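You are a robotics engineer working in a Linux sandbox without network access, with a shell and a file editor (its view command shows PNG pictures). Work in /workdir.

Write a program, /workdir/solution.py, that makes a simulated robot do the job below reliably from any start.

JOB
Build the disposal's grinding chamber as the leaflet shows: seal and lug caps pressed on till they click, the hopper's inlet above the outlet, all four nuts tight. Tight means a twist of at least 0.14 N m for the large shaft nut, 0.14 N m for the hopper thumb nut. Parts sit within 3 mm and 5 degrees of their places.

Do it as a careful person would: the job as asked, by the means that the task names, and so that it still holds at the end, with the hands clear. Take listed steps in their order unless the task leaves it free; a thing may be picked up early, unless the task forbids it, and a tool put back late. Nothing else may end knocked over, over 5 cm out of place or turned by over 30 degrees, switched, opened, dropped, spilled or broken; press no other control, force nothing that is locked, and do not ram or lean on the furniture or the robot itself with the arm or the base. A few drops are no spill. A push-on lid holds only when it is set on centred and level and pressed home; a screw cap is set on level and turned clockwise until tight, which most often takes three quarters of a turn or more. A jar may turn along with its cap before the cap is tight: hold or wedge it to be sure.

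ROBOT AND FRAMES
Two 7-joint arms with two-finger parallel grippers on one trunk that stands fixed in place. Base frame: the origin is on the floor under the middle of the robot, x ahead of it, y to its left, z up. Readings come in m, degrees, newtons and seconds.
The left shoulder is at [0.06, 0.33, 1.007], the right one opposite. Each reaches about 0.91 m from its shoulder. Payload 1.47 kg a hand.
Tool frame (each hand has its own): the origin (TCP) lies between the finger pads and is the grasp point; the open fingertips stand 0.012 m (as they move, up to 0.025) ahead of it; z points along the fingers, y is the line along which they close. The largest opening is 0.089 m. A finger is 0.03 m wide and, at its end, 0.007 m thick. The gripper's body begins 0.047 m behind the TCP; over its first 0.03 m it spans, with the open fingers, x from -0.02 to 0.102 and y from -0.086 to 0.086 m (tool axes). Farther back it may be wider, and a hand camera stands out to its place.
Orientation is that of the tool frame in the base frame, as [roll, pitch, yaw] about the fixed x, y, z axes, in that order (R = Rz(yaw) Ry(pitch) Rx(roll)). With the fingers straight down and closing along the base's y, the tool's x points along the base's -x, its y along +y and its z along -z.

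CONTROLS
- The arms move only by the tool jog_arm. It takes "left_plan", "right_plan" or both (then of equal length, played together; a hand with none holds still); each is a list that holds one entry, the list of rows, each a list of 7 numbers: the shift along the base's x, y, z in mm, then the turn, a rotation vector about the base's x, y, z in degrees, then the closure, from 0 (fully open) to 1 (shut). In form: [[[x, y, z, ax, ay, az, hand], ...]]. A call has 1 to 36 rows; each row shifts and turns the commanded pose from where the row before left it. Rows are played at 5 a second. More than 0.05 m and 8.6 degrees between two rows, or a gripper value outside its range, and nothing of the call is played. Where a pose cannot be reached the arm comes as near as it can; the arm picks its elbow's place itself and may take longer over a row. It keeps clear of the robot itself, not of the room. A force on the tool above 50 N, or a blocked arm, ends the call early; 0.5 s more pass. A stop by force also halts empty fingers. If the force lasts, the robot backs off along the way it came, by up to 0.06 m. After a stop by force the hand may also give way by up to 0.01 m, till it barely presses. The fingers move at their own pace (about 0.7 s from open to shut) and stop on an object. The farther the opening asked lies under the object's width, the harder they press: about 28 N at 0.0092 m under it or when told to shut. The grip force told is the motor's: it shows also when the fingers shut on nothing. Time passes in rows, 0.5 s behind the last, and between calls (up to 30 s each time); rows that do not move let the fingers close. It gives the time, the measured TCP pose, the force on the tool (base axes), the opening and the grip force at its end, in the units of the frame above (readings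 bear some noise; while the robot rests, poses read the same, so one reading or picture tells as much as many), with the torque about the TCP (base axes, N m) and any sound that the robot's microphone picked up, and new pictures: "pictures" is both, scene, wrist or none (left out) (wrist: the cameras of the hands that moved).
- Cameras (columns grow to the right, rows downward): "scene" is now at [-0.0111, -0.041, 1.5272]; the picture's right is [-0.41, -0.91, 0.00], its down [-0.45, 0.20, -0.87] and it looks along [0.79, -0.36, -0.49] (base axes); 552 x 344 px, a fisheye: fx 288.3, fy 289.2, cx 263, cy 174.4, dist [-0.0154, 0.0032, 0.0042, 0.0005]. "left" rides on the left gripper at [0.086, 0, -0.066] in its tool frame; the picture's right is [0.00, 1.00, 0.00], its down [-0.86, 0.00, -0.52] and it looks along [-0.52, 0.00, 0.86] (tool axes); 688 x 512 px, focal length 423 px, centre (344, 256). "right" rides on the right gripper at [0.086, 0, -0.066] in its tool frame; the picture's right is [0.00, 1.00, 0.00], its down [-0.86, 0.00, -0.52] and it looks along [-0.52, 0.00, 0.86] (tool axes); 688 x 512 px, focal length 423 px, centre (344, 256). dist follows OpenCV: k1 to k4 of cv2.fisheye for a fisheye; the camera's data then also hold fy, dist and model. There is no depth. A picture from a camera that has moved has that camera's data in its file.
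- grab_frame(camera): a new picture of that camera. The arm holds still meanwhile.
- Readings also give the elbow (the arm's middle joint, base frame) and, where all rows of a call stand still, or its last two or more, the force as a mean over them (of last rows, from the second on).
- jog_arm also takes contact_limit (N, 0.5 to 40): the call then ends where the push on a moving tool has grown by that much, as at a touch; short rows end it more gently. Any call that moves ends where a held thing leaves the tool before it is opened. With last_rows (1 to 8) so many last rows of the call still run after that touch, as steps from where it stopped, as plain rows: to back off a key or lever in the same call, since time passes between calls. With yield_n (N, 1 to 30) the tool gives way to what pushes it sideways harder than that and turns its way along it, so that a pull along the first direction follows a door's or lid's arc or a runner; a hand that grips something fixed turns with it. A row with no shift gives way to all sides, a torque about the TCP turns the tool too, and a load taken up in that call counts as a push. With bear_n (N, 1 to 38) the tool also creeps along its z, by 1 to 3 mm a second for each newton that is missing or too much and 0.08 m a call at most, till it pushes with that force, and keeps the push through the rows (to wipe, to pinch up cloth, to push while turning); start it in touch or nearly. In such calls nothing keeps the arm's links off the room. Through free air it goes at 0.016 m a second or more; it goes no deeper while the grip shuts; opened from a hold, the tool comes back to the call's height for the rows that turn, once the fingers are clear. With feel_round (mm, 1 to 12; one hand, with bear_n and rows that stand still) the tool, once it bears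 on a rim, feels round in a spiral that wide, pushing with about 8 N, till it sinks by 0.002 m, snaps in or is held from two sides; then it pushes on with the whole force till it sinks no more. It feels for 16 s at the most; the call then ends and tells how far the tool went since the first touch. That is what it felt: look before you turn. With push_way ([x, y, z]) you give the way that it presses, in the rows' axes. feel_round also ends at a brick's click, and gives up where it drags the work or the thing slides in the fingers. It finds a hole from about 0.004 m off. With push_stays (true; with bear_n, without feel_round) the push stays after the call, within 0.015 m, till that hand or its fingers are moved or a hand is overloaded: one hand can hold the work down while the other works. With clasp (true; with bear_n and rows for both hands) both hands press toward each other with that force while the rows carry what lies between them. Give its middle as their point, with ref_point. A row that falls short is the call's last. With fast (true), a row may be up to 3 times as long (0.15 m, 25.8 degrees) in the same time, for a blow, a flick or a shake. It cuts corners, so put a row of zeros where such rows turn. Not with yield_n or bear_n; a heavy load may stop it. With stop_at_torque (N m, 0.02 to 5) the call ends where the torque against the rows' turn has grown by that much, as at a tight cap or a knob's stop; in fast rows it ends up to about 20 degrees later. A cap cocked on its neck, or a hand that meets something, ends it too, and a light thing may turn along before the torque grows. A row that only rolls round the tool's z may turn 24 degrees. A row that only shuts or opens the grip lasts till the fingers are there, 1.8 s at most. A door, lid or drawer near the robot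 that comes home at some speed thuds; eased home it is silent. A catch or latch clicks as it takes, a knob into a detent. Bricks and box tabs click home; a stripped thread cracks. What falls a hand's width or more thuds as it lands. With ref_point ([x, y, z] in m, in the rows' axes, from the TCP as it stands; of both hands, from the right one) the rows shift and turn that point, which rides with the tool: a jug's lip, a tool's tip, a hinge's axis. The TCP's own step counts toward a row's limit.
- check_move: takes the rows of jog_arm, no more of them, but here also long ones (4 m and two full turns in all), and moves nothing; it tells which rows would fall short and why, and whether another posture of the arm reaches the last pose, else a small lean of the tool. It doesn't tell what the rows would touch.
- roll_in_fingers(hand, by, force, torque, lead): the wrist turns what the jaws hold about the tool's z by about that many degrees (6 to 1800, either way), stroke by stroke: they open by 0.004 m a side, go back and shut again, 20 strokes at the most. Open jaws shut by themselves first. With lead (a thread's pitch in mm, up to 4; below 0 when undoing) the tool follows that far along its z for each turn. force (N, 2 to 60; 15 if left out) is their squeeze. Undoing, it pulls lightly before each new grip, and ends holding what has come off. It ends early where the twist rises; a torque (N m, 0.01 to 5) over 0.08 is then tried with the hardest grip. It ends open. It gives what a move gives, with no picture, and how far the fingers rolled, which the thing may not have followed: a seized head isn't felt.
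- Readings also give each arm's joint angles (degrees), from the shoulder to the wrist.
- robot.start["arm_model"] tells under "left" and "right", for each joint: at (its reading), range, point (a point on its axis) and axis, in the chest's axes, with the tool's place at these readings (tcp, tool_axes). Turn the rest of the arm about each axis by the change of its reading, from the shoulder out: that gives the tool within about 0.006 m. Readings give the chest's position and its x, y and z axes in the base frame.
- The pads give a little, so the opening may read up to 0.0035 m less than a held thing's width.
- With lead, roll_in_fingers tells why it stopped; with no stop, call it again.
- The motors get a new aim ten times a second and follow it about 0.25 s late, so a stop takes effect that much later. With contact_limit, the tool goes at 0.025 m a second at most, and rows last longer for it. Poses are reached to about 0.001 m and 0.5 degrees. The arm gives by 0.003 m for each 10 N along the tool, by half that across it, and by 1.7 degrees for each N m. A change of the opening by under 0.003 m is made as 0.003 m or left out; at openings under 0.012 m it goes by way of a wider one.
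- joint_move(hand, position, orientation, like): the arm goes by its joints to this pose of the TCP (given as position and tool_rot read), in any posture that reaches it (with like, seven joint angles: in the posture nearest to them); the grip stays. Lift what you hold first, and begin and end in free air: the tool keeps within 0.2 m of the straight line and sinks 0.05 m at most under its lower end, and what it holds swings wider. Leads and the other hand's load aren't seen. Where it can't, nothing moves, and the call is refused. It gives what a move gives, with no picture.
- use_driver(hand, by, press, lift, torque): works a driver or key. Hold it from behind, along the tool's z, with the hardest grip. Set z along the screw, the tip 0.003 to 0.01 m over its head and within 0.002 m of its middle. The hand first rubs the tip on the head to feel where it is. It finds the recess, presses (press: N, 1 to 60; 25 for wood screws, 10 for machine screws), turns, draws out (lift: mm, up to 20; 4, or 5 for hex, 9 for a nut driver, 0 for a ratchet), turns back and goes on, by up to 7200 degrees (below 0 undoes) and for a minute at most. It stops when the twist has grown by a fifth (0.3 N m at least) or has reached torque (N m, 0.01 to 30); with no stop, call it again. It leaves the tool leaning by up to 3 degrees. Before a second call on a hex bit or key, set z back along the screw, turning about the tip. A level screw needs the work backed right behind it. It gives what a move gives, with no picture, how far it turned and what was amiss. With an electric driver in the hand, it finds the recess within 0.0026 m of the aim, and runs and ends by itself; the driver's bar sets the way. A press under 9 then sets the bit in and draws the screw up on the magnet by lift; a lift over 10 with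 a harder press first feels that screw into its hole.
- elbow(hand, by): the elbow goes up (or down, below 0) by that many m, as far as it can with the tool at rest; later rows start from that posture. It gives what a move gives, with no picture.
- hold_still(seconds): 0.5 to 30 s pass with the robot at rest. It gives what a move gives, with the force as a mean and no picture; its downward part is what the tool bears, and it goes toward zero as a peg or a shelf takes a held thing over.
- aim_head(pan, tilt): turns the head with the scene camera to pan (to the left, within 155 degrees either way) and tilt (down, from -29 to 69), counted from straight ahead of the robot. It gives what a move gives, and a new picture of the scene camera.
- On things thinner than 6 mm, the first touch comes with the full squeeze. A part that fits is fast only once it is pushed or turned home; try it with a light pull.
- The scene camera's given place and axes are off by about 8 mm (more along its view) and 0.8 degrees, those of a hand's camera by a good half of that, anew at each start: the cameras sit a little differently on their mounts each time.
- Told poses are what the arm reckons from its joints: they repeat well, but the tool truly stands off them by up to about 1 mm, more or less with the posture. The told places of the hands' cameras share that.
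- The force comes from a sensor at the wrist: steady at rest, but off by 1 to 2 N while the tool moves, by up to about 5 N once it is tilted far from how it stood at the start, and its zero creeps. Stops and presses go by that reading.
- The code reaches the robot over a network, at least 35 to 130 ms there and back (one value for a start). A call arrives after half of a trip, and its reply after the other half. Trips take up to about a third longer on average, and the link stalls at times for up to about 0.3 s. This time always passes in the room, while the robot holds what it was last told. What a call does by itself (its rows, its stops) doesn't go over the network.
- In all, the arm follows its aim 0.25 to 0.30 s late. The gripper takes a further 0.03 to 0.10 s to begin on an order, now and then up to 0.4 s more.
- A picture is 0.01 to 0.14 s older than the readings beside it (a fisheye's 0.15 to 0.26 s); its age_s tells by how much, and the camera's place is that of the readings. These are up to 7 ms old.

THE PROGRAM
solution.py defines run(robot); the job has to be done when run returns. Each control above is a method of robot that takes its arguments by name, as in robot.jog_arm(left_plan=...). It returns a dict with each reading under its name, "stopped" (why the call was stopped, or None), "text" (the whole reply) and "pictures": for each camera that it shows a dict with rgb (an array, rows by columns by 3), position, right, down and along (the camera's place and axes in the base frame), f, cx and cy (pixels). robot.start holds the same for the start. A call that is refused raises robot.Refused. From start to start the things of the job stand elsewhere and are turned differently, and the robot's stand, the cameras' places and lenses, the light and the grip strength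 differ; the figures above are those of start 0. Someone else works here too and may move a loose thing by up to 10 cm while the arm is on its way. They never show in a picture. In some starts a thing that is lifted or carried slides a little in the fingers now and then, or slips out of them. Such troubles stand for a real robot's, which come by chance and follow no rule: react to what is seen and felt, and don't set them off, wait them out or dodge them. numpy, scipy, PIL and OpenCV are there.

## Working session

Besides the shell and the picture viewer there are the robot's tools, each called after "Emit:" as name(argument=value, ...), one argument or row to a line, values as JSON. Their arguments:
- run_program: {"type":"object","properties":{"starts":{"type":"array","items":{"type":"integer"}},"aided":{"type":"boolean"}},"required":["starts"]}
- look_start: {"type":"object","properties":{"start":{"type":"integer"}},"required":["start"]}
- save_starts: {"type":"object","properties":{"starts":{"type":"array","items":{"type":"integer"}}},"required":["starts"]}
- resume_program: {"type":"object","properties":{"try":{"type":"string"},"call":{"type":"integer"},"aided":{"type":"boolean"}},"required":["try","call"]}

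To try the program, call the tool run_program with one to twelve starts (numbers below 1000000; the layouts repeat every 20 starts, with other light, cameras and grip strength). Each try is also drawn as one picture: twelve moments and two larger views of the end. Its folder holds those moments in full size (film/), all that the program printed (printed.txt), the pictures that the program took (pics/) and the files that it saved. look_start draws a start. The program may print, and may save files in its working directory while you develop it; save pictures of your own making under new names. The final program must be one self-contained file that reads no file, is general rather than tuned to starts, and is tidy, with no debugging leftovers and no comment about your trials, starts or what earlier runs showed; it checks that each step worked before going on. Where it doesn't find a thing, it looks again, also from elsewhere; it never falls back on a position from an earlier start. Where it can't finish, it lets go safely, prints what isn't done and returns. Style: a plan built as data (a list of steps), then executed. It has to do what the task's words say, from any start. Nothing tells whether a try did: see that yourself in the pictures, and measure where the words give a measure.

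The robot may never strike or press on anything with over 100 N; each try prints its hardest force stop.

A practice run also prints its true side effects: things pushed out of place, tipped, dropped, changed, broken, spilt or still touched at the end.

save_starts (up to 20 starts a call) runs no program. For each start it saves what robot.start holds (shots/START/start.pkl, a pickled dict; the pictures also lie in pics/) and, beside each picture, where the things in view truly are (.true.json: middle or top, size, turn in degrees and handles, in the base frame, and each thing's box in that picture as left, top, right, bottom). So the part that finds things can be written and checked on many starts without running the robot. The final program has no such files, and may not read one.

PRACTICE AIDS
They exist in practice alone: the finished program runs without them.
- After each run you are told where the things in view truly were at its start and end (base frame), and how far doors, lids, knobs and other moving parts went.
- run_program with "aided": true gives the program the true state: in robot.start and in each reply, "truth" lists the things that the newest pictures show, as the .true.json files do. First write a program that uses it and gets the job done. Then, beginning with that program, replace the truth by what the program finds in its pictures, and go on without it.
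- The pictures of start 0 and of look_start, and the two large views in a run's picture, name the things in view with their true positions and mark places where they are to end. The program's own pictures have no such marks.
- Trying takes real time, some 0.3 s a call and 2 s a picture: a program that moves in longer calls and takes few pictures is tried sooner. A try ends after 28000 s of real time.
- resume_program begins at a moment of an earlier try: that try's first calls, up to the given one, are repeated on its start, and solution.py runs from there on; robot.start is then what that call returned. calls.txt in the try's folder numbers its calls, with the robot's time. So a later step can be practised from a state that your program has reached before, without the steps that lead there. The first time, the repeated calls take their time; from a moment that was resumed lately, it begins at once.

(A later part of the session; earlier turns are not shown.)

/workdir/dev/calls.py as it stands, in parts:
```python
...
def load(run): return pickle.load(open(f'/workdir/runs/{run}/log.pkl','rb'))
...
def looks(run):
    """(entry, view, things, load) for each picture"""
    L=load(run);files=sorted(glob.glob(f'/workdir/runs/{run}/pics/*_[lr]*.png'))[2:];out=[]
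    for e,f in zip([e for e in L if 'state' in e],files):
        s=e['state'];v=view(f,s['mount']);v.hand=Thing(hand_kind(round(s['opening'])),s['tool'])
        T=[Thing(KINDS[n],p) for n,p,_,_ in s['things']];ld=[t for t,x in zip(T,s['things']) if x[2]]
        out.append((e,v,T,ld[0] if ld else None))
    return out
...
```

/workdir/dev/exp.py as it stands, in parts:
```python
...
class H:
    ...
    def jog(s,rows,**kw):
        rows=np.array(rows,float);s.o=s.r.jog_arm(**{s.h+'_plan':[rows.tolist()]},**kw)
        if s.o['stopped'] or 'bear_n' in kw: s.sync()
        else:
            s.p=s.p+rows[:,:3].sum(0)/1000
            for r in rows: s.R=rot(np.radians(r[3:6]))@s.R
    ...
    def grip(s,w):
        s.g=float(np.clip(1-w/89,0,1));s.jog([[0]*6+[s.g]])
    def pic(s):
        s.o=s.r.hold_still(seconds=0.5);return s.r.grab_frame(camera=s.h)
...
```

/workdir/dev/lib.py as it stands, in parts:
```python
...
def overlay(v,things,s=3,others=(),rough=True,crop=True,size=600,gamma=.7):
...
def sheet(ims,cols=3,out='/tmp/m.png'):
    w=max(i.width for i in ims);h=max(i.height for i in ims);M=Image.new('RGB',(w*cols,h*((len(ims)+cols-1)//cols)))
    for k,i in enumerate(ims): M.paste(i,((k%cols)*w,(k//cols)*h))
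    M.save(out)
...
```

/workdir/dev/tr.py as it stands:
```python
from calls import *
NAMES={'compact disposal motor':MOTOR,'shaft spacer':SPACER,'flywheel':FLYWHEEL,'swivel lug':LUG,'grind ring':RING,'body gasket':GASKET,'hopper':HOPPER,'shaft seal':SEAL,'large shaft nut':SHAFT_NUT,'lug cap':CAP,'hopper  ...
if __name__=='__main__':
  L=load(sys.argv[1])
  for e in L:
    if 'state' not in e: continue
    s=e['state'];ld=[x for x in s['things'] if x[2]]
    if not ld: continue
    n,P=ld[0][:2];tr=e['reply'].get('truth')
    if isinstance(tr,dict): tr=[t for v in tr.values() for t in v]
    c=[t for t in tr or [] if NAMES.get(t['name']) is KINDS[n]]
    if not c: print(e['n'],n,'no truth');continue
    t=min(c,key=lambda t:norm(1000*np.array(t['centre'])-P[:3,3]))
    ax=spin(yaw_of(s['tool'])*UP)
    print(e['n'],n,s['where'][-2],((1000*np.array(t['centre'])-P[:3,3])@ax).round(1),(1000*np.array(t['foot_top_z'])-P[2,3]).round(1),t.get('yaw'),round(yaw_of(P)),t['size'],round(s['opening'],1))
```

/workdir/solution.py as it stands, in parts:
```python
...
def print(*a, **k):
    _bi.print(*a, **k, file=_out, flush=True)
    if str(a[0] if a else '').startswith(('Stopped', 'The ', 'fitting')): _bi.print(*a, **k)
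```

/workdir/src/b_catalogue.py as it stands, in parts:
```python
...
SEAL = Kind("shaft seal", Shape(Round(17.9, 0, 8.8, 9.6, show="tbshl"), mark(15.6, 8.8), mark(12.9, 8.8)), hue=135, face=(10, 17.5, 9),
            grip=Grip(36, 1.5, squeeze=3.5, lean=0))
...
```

```bash
cd /workdir; cat dev/exp.py | head -70; for r in runs/00[5-9]_* runs/01[0-3]_*; do echo == $r; grep -i "roll\|twist\|torque" $r/printed.txt | tail -6 | cut -c1-420; done
```

```text
import numpy as np
from scipy.spatial.transform import Rotation as Rot
def rot(v): return Rot.from_rotvec(v).as_matrix()
def Rz(a): return rot([0,0,np.radians(a)])
def Ry(a): return rot([0,np.radians(a),0])
def frame(R=np.eye(3),p=(0,0,0)):
    T=np.eye(4);T[:3,:3]=R;T[:3,3]=p;return T
def attitude(az,lean): return Rz(az)@Ry(-lean)@np.diag([1.,-1,-1])
class Kin:
    def __init__(s,start,h):
        m=start['arm_model'][h]; C=frame(np.array(start['chest axes']).T,start['chest position'])
        s.at=np.radians(m['at']); s.lim=np.radians(m['range']); s.w=np.array(m['axis'])@C[:3,:3].T; s.w/=np.linalg.norm(s.w,axis=1)[:,None]
        s.p=np.array(m['point'])@C[:3,:3].T+C[:3,3]; s.T0=C@frame(Rot.from_matrix(np.array(m['tool_axes']).T).as_matrix(),m['tcp'])
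        s.sign=np.sign(s.w[0,2]); s.shoulder=s.p[1]
    def fk(s,q):
        N=len(q);R=np.tile(np.eye(3),(N,1,1));t=np.zeros((N,3));W=[];P=[]
        for i in range(7):
            W.append(R@s.w[i]);P.append(R@s.p[i]+t)
            R=R@rot((q[:,i]-s.at[i])[:,None]*s.w[i]); t=P[-1]-R@s.p[i]
        return R@s.T0[:3,:3],R@s.T0[:3,3]+t,np.stack(W,1),np.stack(P,1)
    def ik(s,T,j3=0.0):
        T=np.asarray(T).reshape(-1,4,4);N=len(T);d=T[:,:3,3]-s.shoulder;az=np.arctan2(d[:,1],d[:,0])
        q=np.tile(np.radians([0,10,j3,100,0,70,0.]),(N,1));q[:,0]=s.sign*az-q[:,2]
        R=s.fk(q)[0];x=np.einsum('nji,nj->ni',R,T[:,:3,0]);W=s.fk(q)[2]
        q[:,6]=np.arctan2(x[:,1],x[:,0])*np.sign((W[:,6]*R[:,:,2]).sum(1))
        use=[0,1,3,4,5,6]
        for it in range(30):
            R,p,W,P=s.fk(q);e=np.c_[T[:,:3,3]-p,0.25*Rot.from_matrix(T[:,:3,:3]@R.transpose(0,2,1)).as_rotvec()]
            J=np.concatenate([np.cross(W,p[:,None]-P),0.25*W],2).transpose(0,2,1)[:,:,use]
            dq=np.linalg.solve(J.transpose(0,2,1)@J+1e-4*np.eye(6),(J.transpose(0,2,1)@e[...,None]))[...,0]
            q[:,use]+=dq*np.minimum(1,0.4/(abs(dq).max(1,keepdims=True)+1e-9))
            q[:,6]=(q[:,6]+np.pi)%(2*np.pi)-np.pi
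            q[:,:6]=np.clip(q[:,:6],s.lim[:6,0],s.lim[:6,1]); q[:,3]=np.maximum(q[:,3],np.radians(26))
        return np.degrees(q),np.linalg.norm(e,axis=1)
CAM_P = np.array([0.086, 0, -0.066]); CAM_A = np.array([-0.5185, 0, 0.855])
SKIP=('clock','left_','right_','chest','head pan','stopped in','right joints','left joints')
class H:
    def __init__(s,robot,h,K=None):
        s.r=robot;s.h=h;s.o=robot.start;s.g=0.;s.K=K or Kin(robot.start,h);s.sync()
    def sync(s): s.p=np.array(s.o[s.h+'_position']);s.R=Rot.from_euler('xyz',s.o[s.h+'_tool_rot'],degrees=True).as_matrix()
    def show(s,tag=''):
        o,h=s.o,s.h
        print(tag,o['clock'],(np.array(o[h+'_position'])*1000).round(1).tolist(),o[h+'_tool_rot'],'F',o[h+'_force'],'M',o[h+'_moment'],round(o[h+'_opening']*1000,1),o[h+'_finger_force'],(o['stopped'] or '')[:110],[l for l in o['text'].split('\n') if not l.startswith(SKIP)])
    def jm(s,p,R):
        q,e=s.K.ik(frame(R,p),20 if s.h=="right" else 0)
        s.o=s.r.joint_move(hand=s.h,position=[float(v) for v in p],orientation=[float(v) for v in Rot.from_matrix(R).as_euler('xyz',degrees=True)],like=[float(v) for v in q[0]])
        s.p=np.array(p,float);s.R=R
        if s.o['stopped']: s.show('JM');s.sync()
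    def jog(s,rows,**kw):
        rows=np.array(rows,float);s.o=s.r.jog_arm(**{s.h+'_plan':[rows.tolist()]},**kw)
        if s.o['stopped'] or 'bear_n' in kw: s.sync()
        else:
            s.p=s.p+rows[:,:3].sum(0)/1000
            for r in rows: s.R=rot(np.radians(r[3:6]))@s.R
    def go(s,p,R=None,step=30,**kw):
        R=s.R if R is None else R;d=(np.array(p)-s.p)*1000;v=Rot.from_matrix(R@s.R.T).as_rotvec(degrees=True)
        n=int(min(36,max(1,np.ceil(np.linalg.norm(d)/step),np.ceil(np.linalg.norm(v)/8))));s.jog([[*d/n,*v/n,s.g]]*n,**kw)
    def up(s,dz,**kw): s.go(s.p+[0,0,dz/1000],**kw)
    def grip(s,w):
        s.g=float(np.clip(1-w/89,0,1));s.jog([[0]*6+[s.g]])
    def pic(s):
        s.o=s.r.hold_still(seconds=0.5);return s.r.grab_frame(camera=s.h)
    def pick(s,p,az,w,tip=1.5):
        R=attitude(az,0);s.jm([p[0]/1000,p[1]/1000,0.93],R);s.grip(w+12);s.show('open %s'%(w+12));s.go([p[0]/1000,p[1]/1000,(p[2]+tip+25+10)/1000]);s.up(-10,step=4,contact_limit=5);s.grip(0);s.show('grip');s.go([p[0]/1000,p[1]/1000,0.98]);s.show('lifted')
def truth(o,*names):
    for t in o['truth']:
        if any(t['name'].endswith(n) for n in names): print('    ',t['name'],t['centre'],t['yaw'],t['tilt'],t['foot_top_z'])
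== runs/005_start0
== runs/005_start1
== runs/005_start6
== runs/006_start1
== runs/007_start1
roll 144.0 [445.7, -22.6, 934.6] [179.7, 0.0, 40.1] F [-0.1, 0.0, -0.2] M [-0.01, -0.02, 0.0] 38.9 0.1  ['hardest press of base, trunk or arm so far: 60 N', 'stops so far: 2', 'fingers rolled: 360.0', 'strokes: 4']
roll 172.6 [445.4, -22.9, 933.7] [179.9, -0.2, 39.8] F [-0.3, 0.0, -0.1] M [0.0, -0.05, -0.01] 38.9 0.1  ['hardest press of base, trunk or arm so far: 60 N', 'stops so far: 2', 'fingers rolled: 360.0', 'strokes: 4']
roll 200.9 [445.4, -22.8, 932.8] [179.6, 0.1, 39.8] F [-0.1, -0.1, 0.0] M [0.01, -0.02, -0.01] 38.3 0.0  ['hardest press of base, trunk or arm so far: 60 N', 'stops so far: 2', 'fingers rolled: 360.0', 'strokes: 4']
roll 229.5 [445.3, -22.6, 932.0] [179.3, -0.4, 40.2] F [-0.3, 0.3, 0.0] M [-0.04, -0.05, -0.01] 39.1 0.0  ['hardest press of base, trunk or arm so far: 60 N', 'stops so far: 2', 'fingers rolled: 360.0', 'strokes: 4']
== runs/008_start0
== runs/008_start1
== runs/008_start6
== runs/008_start8
== runs/009_start1
stroke 255.9 [445.2, -22.8, 928.8] [180.0, -0.2, 88.8] F [-0.6, 0.6, 0.1] M [0.0, -0.07, -0.03] 25.2 28.0 stopped in row 4 (right hand): the torque grew by the amount asked; the commanded pose is now the measured one ['hardest press of base, trunk or arm so far: 60 N', 'stops so far: 2']
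== runs/010_start1
== runs/011_start1
== runs/012_start1
strokes 593.7 [537.2, -28.9, 899.3] [-179.9, -0.2, -26.4] F [0.0, 0.8, 1.5] M [-0.03, -0.1, -0.06] 21.2 18.1 stopped in row 8 (right hand): the torque grew by the amount asked; the commanded pose is now the measured one ['hardest press of base, trunk or arm so far: 60 N', 'stops so far: 2']
== runs/013_start1
```

```bash
cd /workdir; cp dev/exp.py solution.py; cat >> solution.py <<'E'
def run(robot):
    h=H(robot,'right');h.g=1-24.9/89
    def st(tag):
        o=h.o;n=[t for t in o.get('truth',[]) if t['name'].endswith('shaft nut')];m=[t for t in o.get('truth',[]) if t['name'].endswith('motor')]
        print(tag,'az%.1f'%(o['right_tool_rot'][2]),'M',o['right_moment'][2],'w%.1f'%(o['right_opening']*1000),n and n[0]['yaw'],m and m[0]['yaw'],'S' if o['stopped'] else '',end=' | ')
    def roll(a,pace,**k):
        n=int(abs(a)/pace)+1;h.jog([[0,0,0,0,0,a/n,h.g]]*n+[[0]*6+[h.g]]*k.pop('z',0),**k)
    h.pic();h.grip(31);st('open');roll(114,23);h.grip(14);st('shut')
    for i in range(19): roll(-6,6);st('')
    print();h.grip(31);st('open');roll(114,23);h.grip(14);st('shut')
    for i in range(28): roll(-4,4);st('')
    print();h.grip(31);st('open');roll(114,23);h.grip(14);st('shut')
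    for i in range(24): roll(-3,3);st('')
    print()
    for t in (.17,.17,.25,.25):
        h.grip(31);roll(20,23);h.grip(14);st('shut');roll(-30,2,stop_at_torque=t);st('stop%.2f'%t)
    print();h.grip(31);st('open')
E
```

```text
(no output)
```

Emit:
resume_program(
  try="020_start3",
  call=205,
  aided=true,
)

```text
start 3: the program ran to its end; ended at 475 s after 99 calls; force stops 0; side effects: none; picture: runs/021_start3/film.png
truly, at the start (base frame, m): compact disposal motor middle [0.679, -0.068, 0.825], turned -95.0 degrees; shaft spacer middle [0.573, -0.329, 0.749], turned -88.0 degrees; flywheel middle [0.794, -0.414, 0.754], turned -88.0 degrees; swivel lug middle [0.629, -0.275, 0.748], turned -88.0 degrees; swivel lug middle [0.631, -0.33, 0.748], turned -88.0 degrees; grind ring middle [0.786, -0.292, 0.762], turned -88.0 degrees; body gasket middle [0.642, 0.255, 0.756], turned -96.0 degrees; hopper middle [0.788, 0.187, 0.796], turned -96.0 degrees; shaft seal middle [0.571, -0.273, 0.748], turned -88.0 degrees; large shaft nut middle [0.575, -0.385, 0.75], turned -88.0 degrees; lug cap middle [0.633, -0.383, 0.749], turned -88.0 degrees; lug cap middle [0.635, -0.439, 0.749], turned -88.0 degrees; hopper thumb nut middle [0.577, -0.441, 0.75], turned -88.0 degrees; hopper thumb nut middle [0.689, -0.325, 0.75], turned -88.0 degrees; hopper thumb nut middle [0.691, -0.381, 0.75], turned -88.0 degrees; flywheel tray middle [0.692, -0.353, 0.745], turned -88.0 degrees
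truly, at the end (base frame, m): compact disposal motor middle [0.614, -0.084, 0.825], turned -96.0 degrees; flywheel middle [0.613, -0.084, 0.89], turned -96.0 degrees; swivel lug middle [0.629, -0.275, 0.748], turned -88.0 degrees; swivel lug middle [0.631, -0.33, 0.748], turned -88.0 degrees; grind ring middle [0.786, -0.292, 0.762], turned -88.0 degrees; body gasket middle [0.642, 0.255, 0.756], turned -96.0 degrees; hopper middle [0.788, 0.187, 0.796], turned -96.0 degrees; shaft seal middle [0.613, -0.084, 0.866], turned -63.0 degrees; large shaft nut middle [0.613, -0.084, 0.907], turned 1.0 degrees; hopper thumb nut middle [0.577, -0.441, 0.75], turned -88.0 degrees; hopper thumb nut middle [0.689, -0.325, 0.75], turned -88.0 degrees; hopper thumb nut middle [0.691, -0.381, 0.75], turned -88.0 degrees; flywheel tray middle [0.692, -0.353, 0.745], turned -88.0 degrees; hopper tray middle [0.728, 0.211, 0.746], turned -96.0 degrees
1 w25.2 137.0 -96.0  |  az-6.9 M -0.01 w25.2 131.0 -96.0  |  az-13.2 M 0.0 w25.2 125.0 -96.0  |  az-18.7 M 0.0 w25.2 120.0 -96.0  |  az-24.9 M -0.01 w25.2 114.0 -96.0  | 
open az-25.1 M -0.01 w31.2 114.0 -96.0  | shut az89.1 M -0.02 w25.5 114.0 -96.0  |  az84.9 M 0.02 w25.5 110.0 -96.0  |  az81.0 M 0.02 w25.5 106.0 -96.0  |  az77.1 M 0.01 w25.5 102.0 -96.0  |  az73.0 M 0.01 w25.5 98.0 -96.0  |  az69.1 M 0.0 w25.5 94.0 -96.0  |  az65.2 M -0.01 w25.5 90.0 -96.0  |  az60.9 M 0.0 w25.5 86.0 -96.0  |  az57.0 M 0.01 w25.5 82.0 -96.0  |  az53.1 M 0.0 w25.5 78.0 -96.0  |  az49.0 M 0.01 w25.5 74.0 -96.0  |  az45.0 M 0.0 w25.5 70.0 -96.0  |  az41.0 M 0.01 w25.5 66.0 -96.0  |  az37.2 M 0.02 w25.5 62.0 -96.0  |  az33.2 M 0.0 w25.5 58.0 -96.0  |  az29.1 M 0.01 w25.5 54.0 -96.0  |  az24.9 M 0.01 w25.5 50.0 -96.0  |  az21.1 M 0.0 w25.5 46.0 -96.0  |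  az17.0 M 0.0 w25.5 42.0 -96.0  |  az12.9 M 0.0 w25.5 38.0 -96.0  |  az9.1 M 0.01 w25.5 34.0 -96.0  |  az5.2 M 0.0 w25.5 30.0 -96.0  |  az1.0 M 0.04 w25.5 26.0 -96.0  |  az-2.7 M 0.08 w25.5 22.0 -96.0  |  az-6.8 M 0.11 w25.5 18.0 -96.0  |  az-10.8 M 0.06 w25.5 18.0 -96.0  |  az-15.1 M -0.01 w25.2 18.0 -96.0  |  az-18.6 M 0.13 w24.9 16.0 -96.0  |  az-22.6 M 0.16 w24.9 13.0 -96.0  | 
open az-23.1 M -0.01 w31.2 13.0 -96.0  | shut az91.2 M -0.01 w25.2 13.0 -96.0  |  az88.0 M 0.0 w25.2 13.0 -96.0  |  az85.2 M 0.14 w24.9 13.0 -96.0  |  az82.4 M 0.19 w24.9 10.0 -96.0  |  az79.3 M 0.2 w24.9 8.0 -96.0  |  az76.4 M 0.23 w24.9 5.0 -96.0  |  az73.5 M 0.22 w24.9 2.0 -96.0  |  az70.8 M 0.29 w24.9 0.0 -96.0  |  az67.8 M 0.39 w25.2 0.0 -96.0  |  az64.7 M 0.34 w25.5 0.0 -96.0  |  az61.4 M 0.3 w25.5 0.0 -96.0  |  az58.6 M 0.22 w26.1 0.0 -96.0  |  az55.5 M 0.21 w26.1 0.0 -96.0  |  az52.4 M 0.15 w26.1 0.0 -96.0  |  az49.1 M 0.14 w26.1 0.0 -96.0  |  az46.2 M 0.1 w25.5 0.0 -96.0  |  az43.2 M 0.04 w25.5 1.0 -96.0  |  az40.2 M -0.01 w25.2 1.0 -96.0  |  az37.3 M 0.14 w24.9 0.0 -96.0  |  az34.5 M 0.34 w24.9 0.0 -96.0  |  az31.7 M 0.4 w25.2 0.0 -96.0  |  az28.7 M 0.33 w25.5 0.0 -96.0  |  az25.6 M 0.3 w25.5 0.0 -96.0  |  az22.4 M 0.26 w26.1 0.0 -96.0  |  az19.6 M 0.23 w26.1 0.0 -96.0  | 
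shut az39.1 M -0.03 w24.9 1.0 -96.0  | stop0.17 az37.0 M -0.23 w24.9 1.0 -96.0 S | shut az57.4 M -0.02 w26.1 1.0 -96.0  | stop0.17 az56.8 M -0.21 w26.1 1.0 -96.0 S | shut az77.0 M -0.02 w25.2 1.0 -96.0  | stop0.25 az71.4 M -0.15 w24.9 1.0 -96.0 S | shut az92.0 M -0.02 w26.1 1.0 -96.0  | stop0.25 az71.8 M -0.16 w24.9 1.0 -96.0 S | 
open az72.4 M -0.01 w31.2 1.0 -96.0  |
```

```bash
cd /workdir/dev; python3 calls.py 020_start1 64 100 | cut -c1-260; python3 - <<'E'
from tr import *
A=looks('020_start1')
ims=[]
for e,v,T,ld in A[-2:]:
    s=[t for t in T if t.kind is SEAL][0];ims.append(overlay(v,[s],4,size=480));print([t for t in e['reply']['truth'] if 'seal' in t['name']],s.place,e['reply']['right_opening'],e['reply']['right_finger_force'])
A=looks('020_start3')
for e,v,T,ld in A:
    if ld and ld.kind is SEAL: ims.append(overlay(v,[ld],4,size=480));print(e['reply']['right_opening'],e['reply']['right_finger_force'])
sheet(ims[:4],4)
E
```

```text
65 103 jog_a l 4 [ 0.  0. 84.  0.  0.  0.]  -> [374.  313.2 967.6] az115 w88.7 F [ 0.7 -0.2 -0.2] M0.00 
66 106 joint l    -> [ 299.6  410.6 1069.7] az-0 w88.7 F [ 0.6 -0.1  0.1] M0.02 
67 108 joint r    -> [ 288.2 -224.9  967.9] az0 w88.7 F [-0.3  0.3 -0.3] M-0.01 
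68 109 jog_a r 1 [0. 0. 0. 0. 0. 0.]  -> [ 288.2 -225.   968. ] az0 w45.5 F [-0.3  0.3 -0.5] M-0.02 
71 113 jog_a r 8 [   0.1   -0.4 -158.3   -0.    -0.1    0. ]  -> [ 288.1 -225.2  809.3] az-0 w45.5 F [-0.1  0.3 -0.2] M-0.01 
72 114 jog_a r 5 [  0.3  -0.2 -18.3  -0.   -0.2   0. ] {'contact_limit': 4.0} -> [ 288.6 -225.3  790.9] az-0 w45.5 F [-0.1  0.1  0.1] M-0.01 
75 117 jog_a r 2 [-0.5 -0.1 -9.7  0.   0.3  0. ]  -> [ 287.4 -225.2  781.4] az-0 w45.5 F [-0.2  0.2 -0.5] M-0.01 
76 119 jog_a r 6 [  0.9  -0.2 -11.3   0.    0.2   0. ] {'contact_limit': 4.0} -> [ 289.3 -225.5  770.2] az-0 w45.5 F [ 0.   0.4 -0.1] M-0.01 
77 120 jog_a r 1 [0. 0. 0. 0. 0. 0.]  -> [ 289.2 -225.5  769.7] az0 w35.7 F [ 0.   0.4 -0.2] M0.00 
80 123 jog_a r 4 [ 0.  0. 40.  0.  0.  0.]  -> [ 289.1 -225.7  800.7] az0 w32.5 F [-0.2  0.2 -0.3] M-0.01 stopped in row 4 (right hand): the held thing left the tool; the commanded pose is now the measured oneTraceback (most recent call last):
  File "<stdin>", line 5, in <module>
KeyError: 'right_opening'
```

View /tmp/m.png

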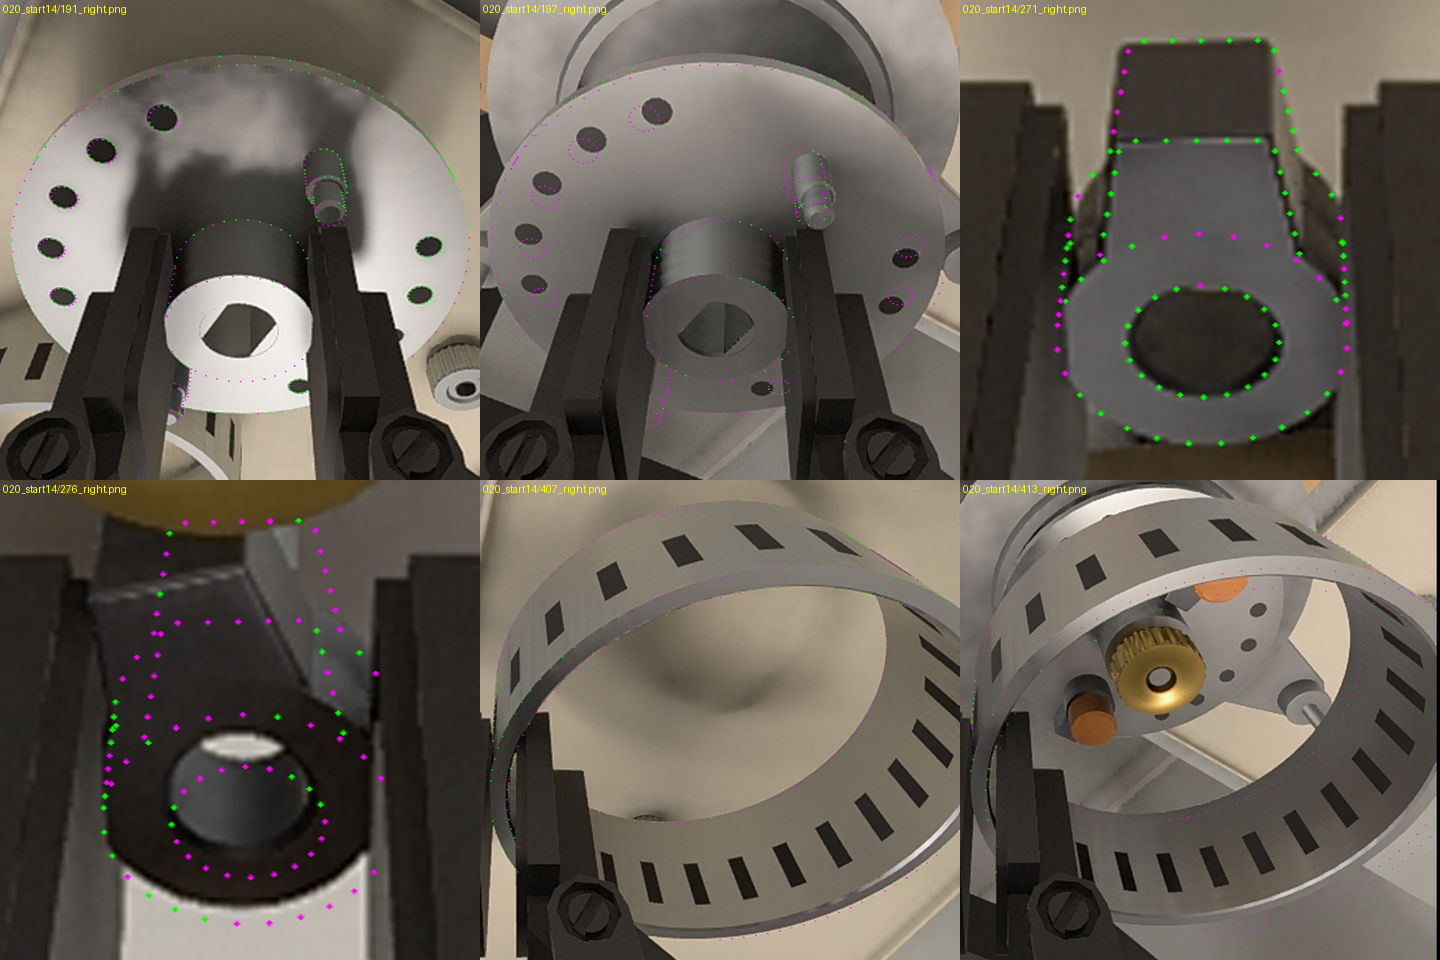

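```bash
cd /workdir/dev; python3 - <<'E'
from tr import *
L=load('020_start1')
for e in L[-7:]:
    o=e['reply'];print(e['n'],e['name'],o.get('clock'),o.get('right_opening'),o.get('right_finger_force'),[l for l in o['text'].splitlines() if 'heard' in l],[(t['centre'],t['tilt']) for t in o.get('truth',[]) if 'seal' in t['name']])
A=looks('020_start1')
ims=[]
for e,v,T,ld in A[-2:]:
    s=[t for t in T if t.kind is SEAL][0];ims.append(overlay(v,[s],4,size=400))
A=looks('020_start3')
for e,v,T,ld in A:
    if ld and ld.kind is SEAL: ims.append(overlay(v,[ld],4,size=400))
sheet(ims[:4],4)
E
```

```text
74 grab_frame None None None [] [([0.289, -0.225, 0.748], 0)]
75 jog_arm 116.8 0.0455 0.1 [] [([0.289, -0.225, 0.748], 0)]
76 jog_arm 118.6 0.0455 0.0 [] [([0.289, -0.225, 0.748], 0)]
77 jog_arm 120.2 0.0357 0.1 [] [([0.289, -0.226, 0.748], 0)]
78 hold_still 121.3 0.0328 0.0 [] [([0.289, -0.226, 0.748], 0)]
79 grab_frame None None None [] [([0.289, -0.226, 0.748], 0)]
80 jog_arm 122.9 0.0325 0.1 [] [([0.289, -0.226, 0.748], 0)]
```

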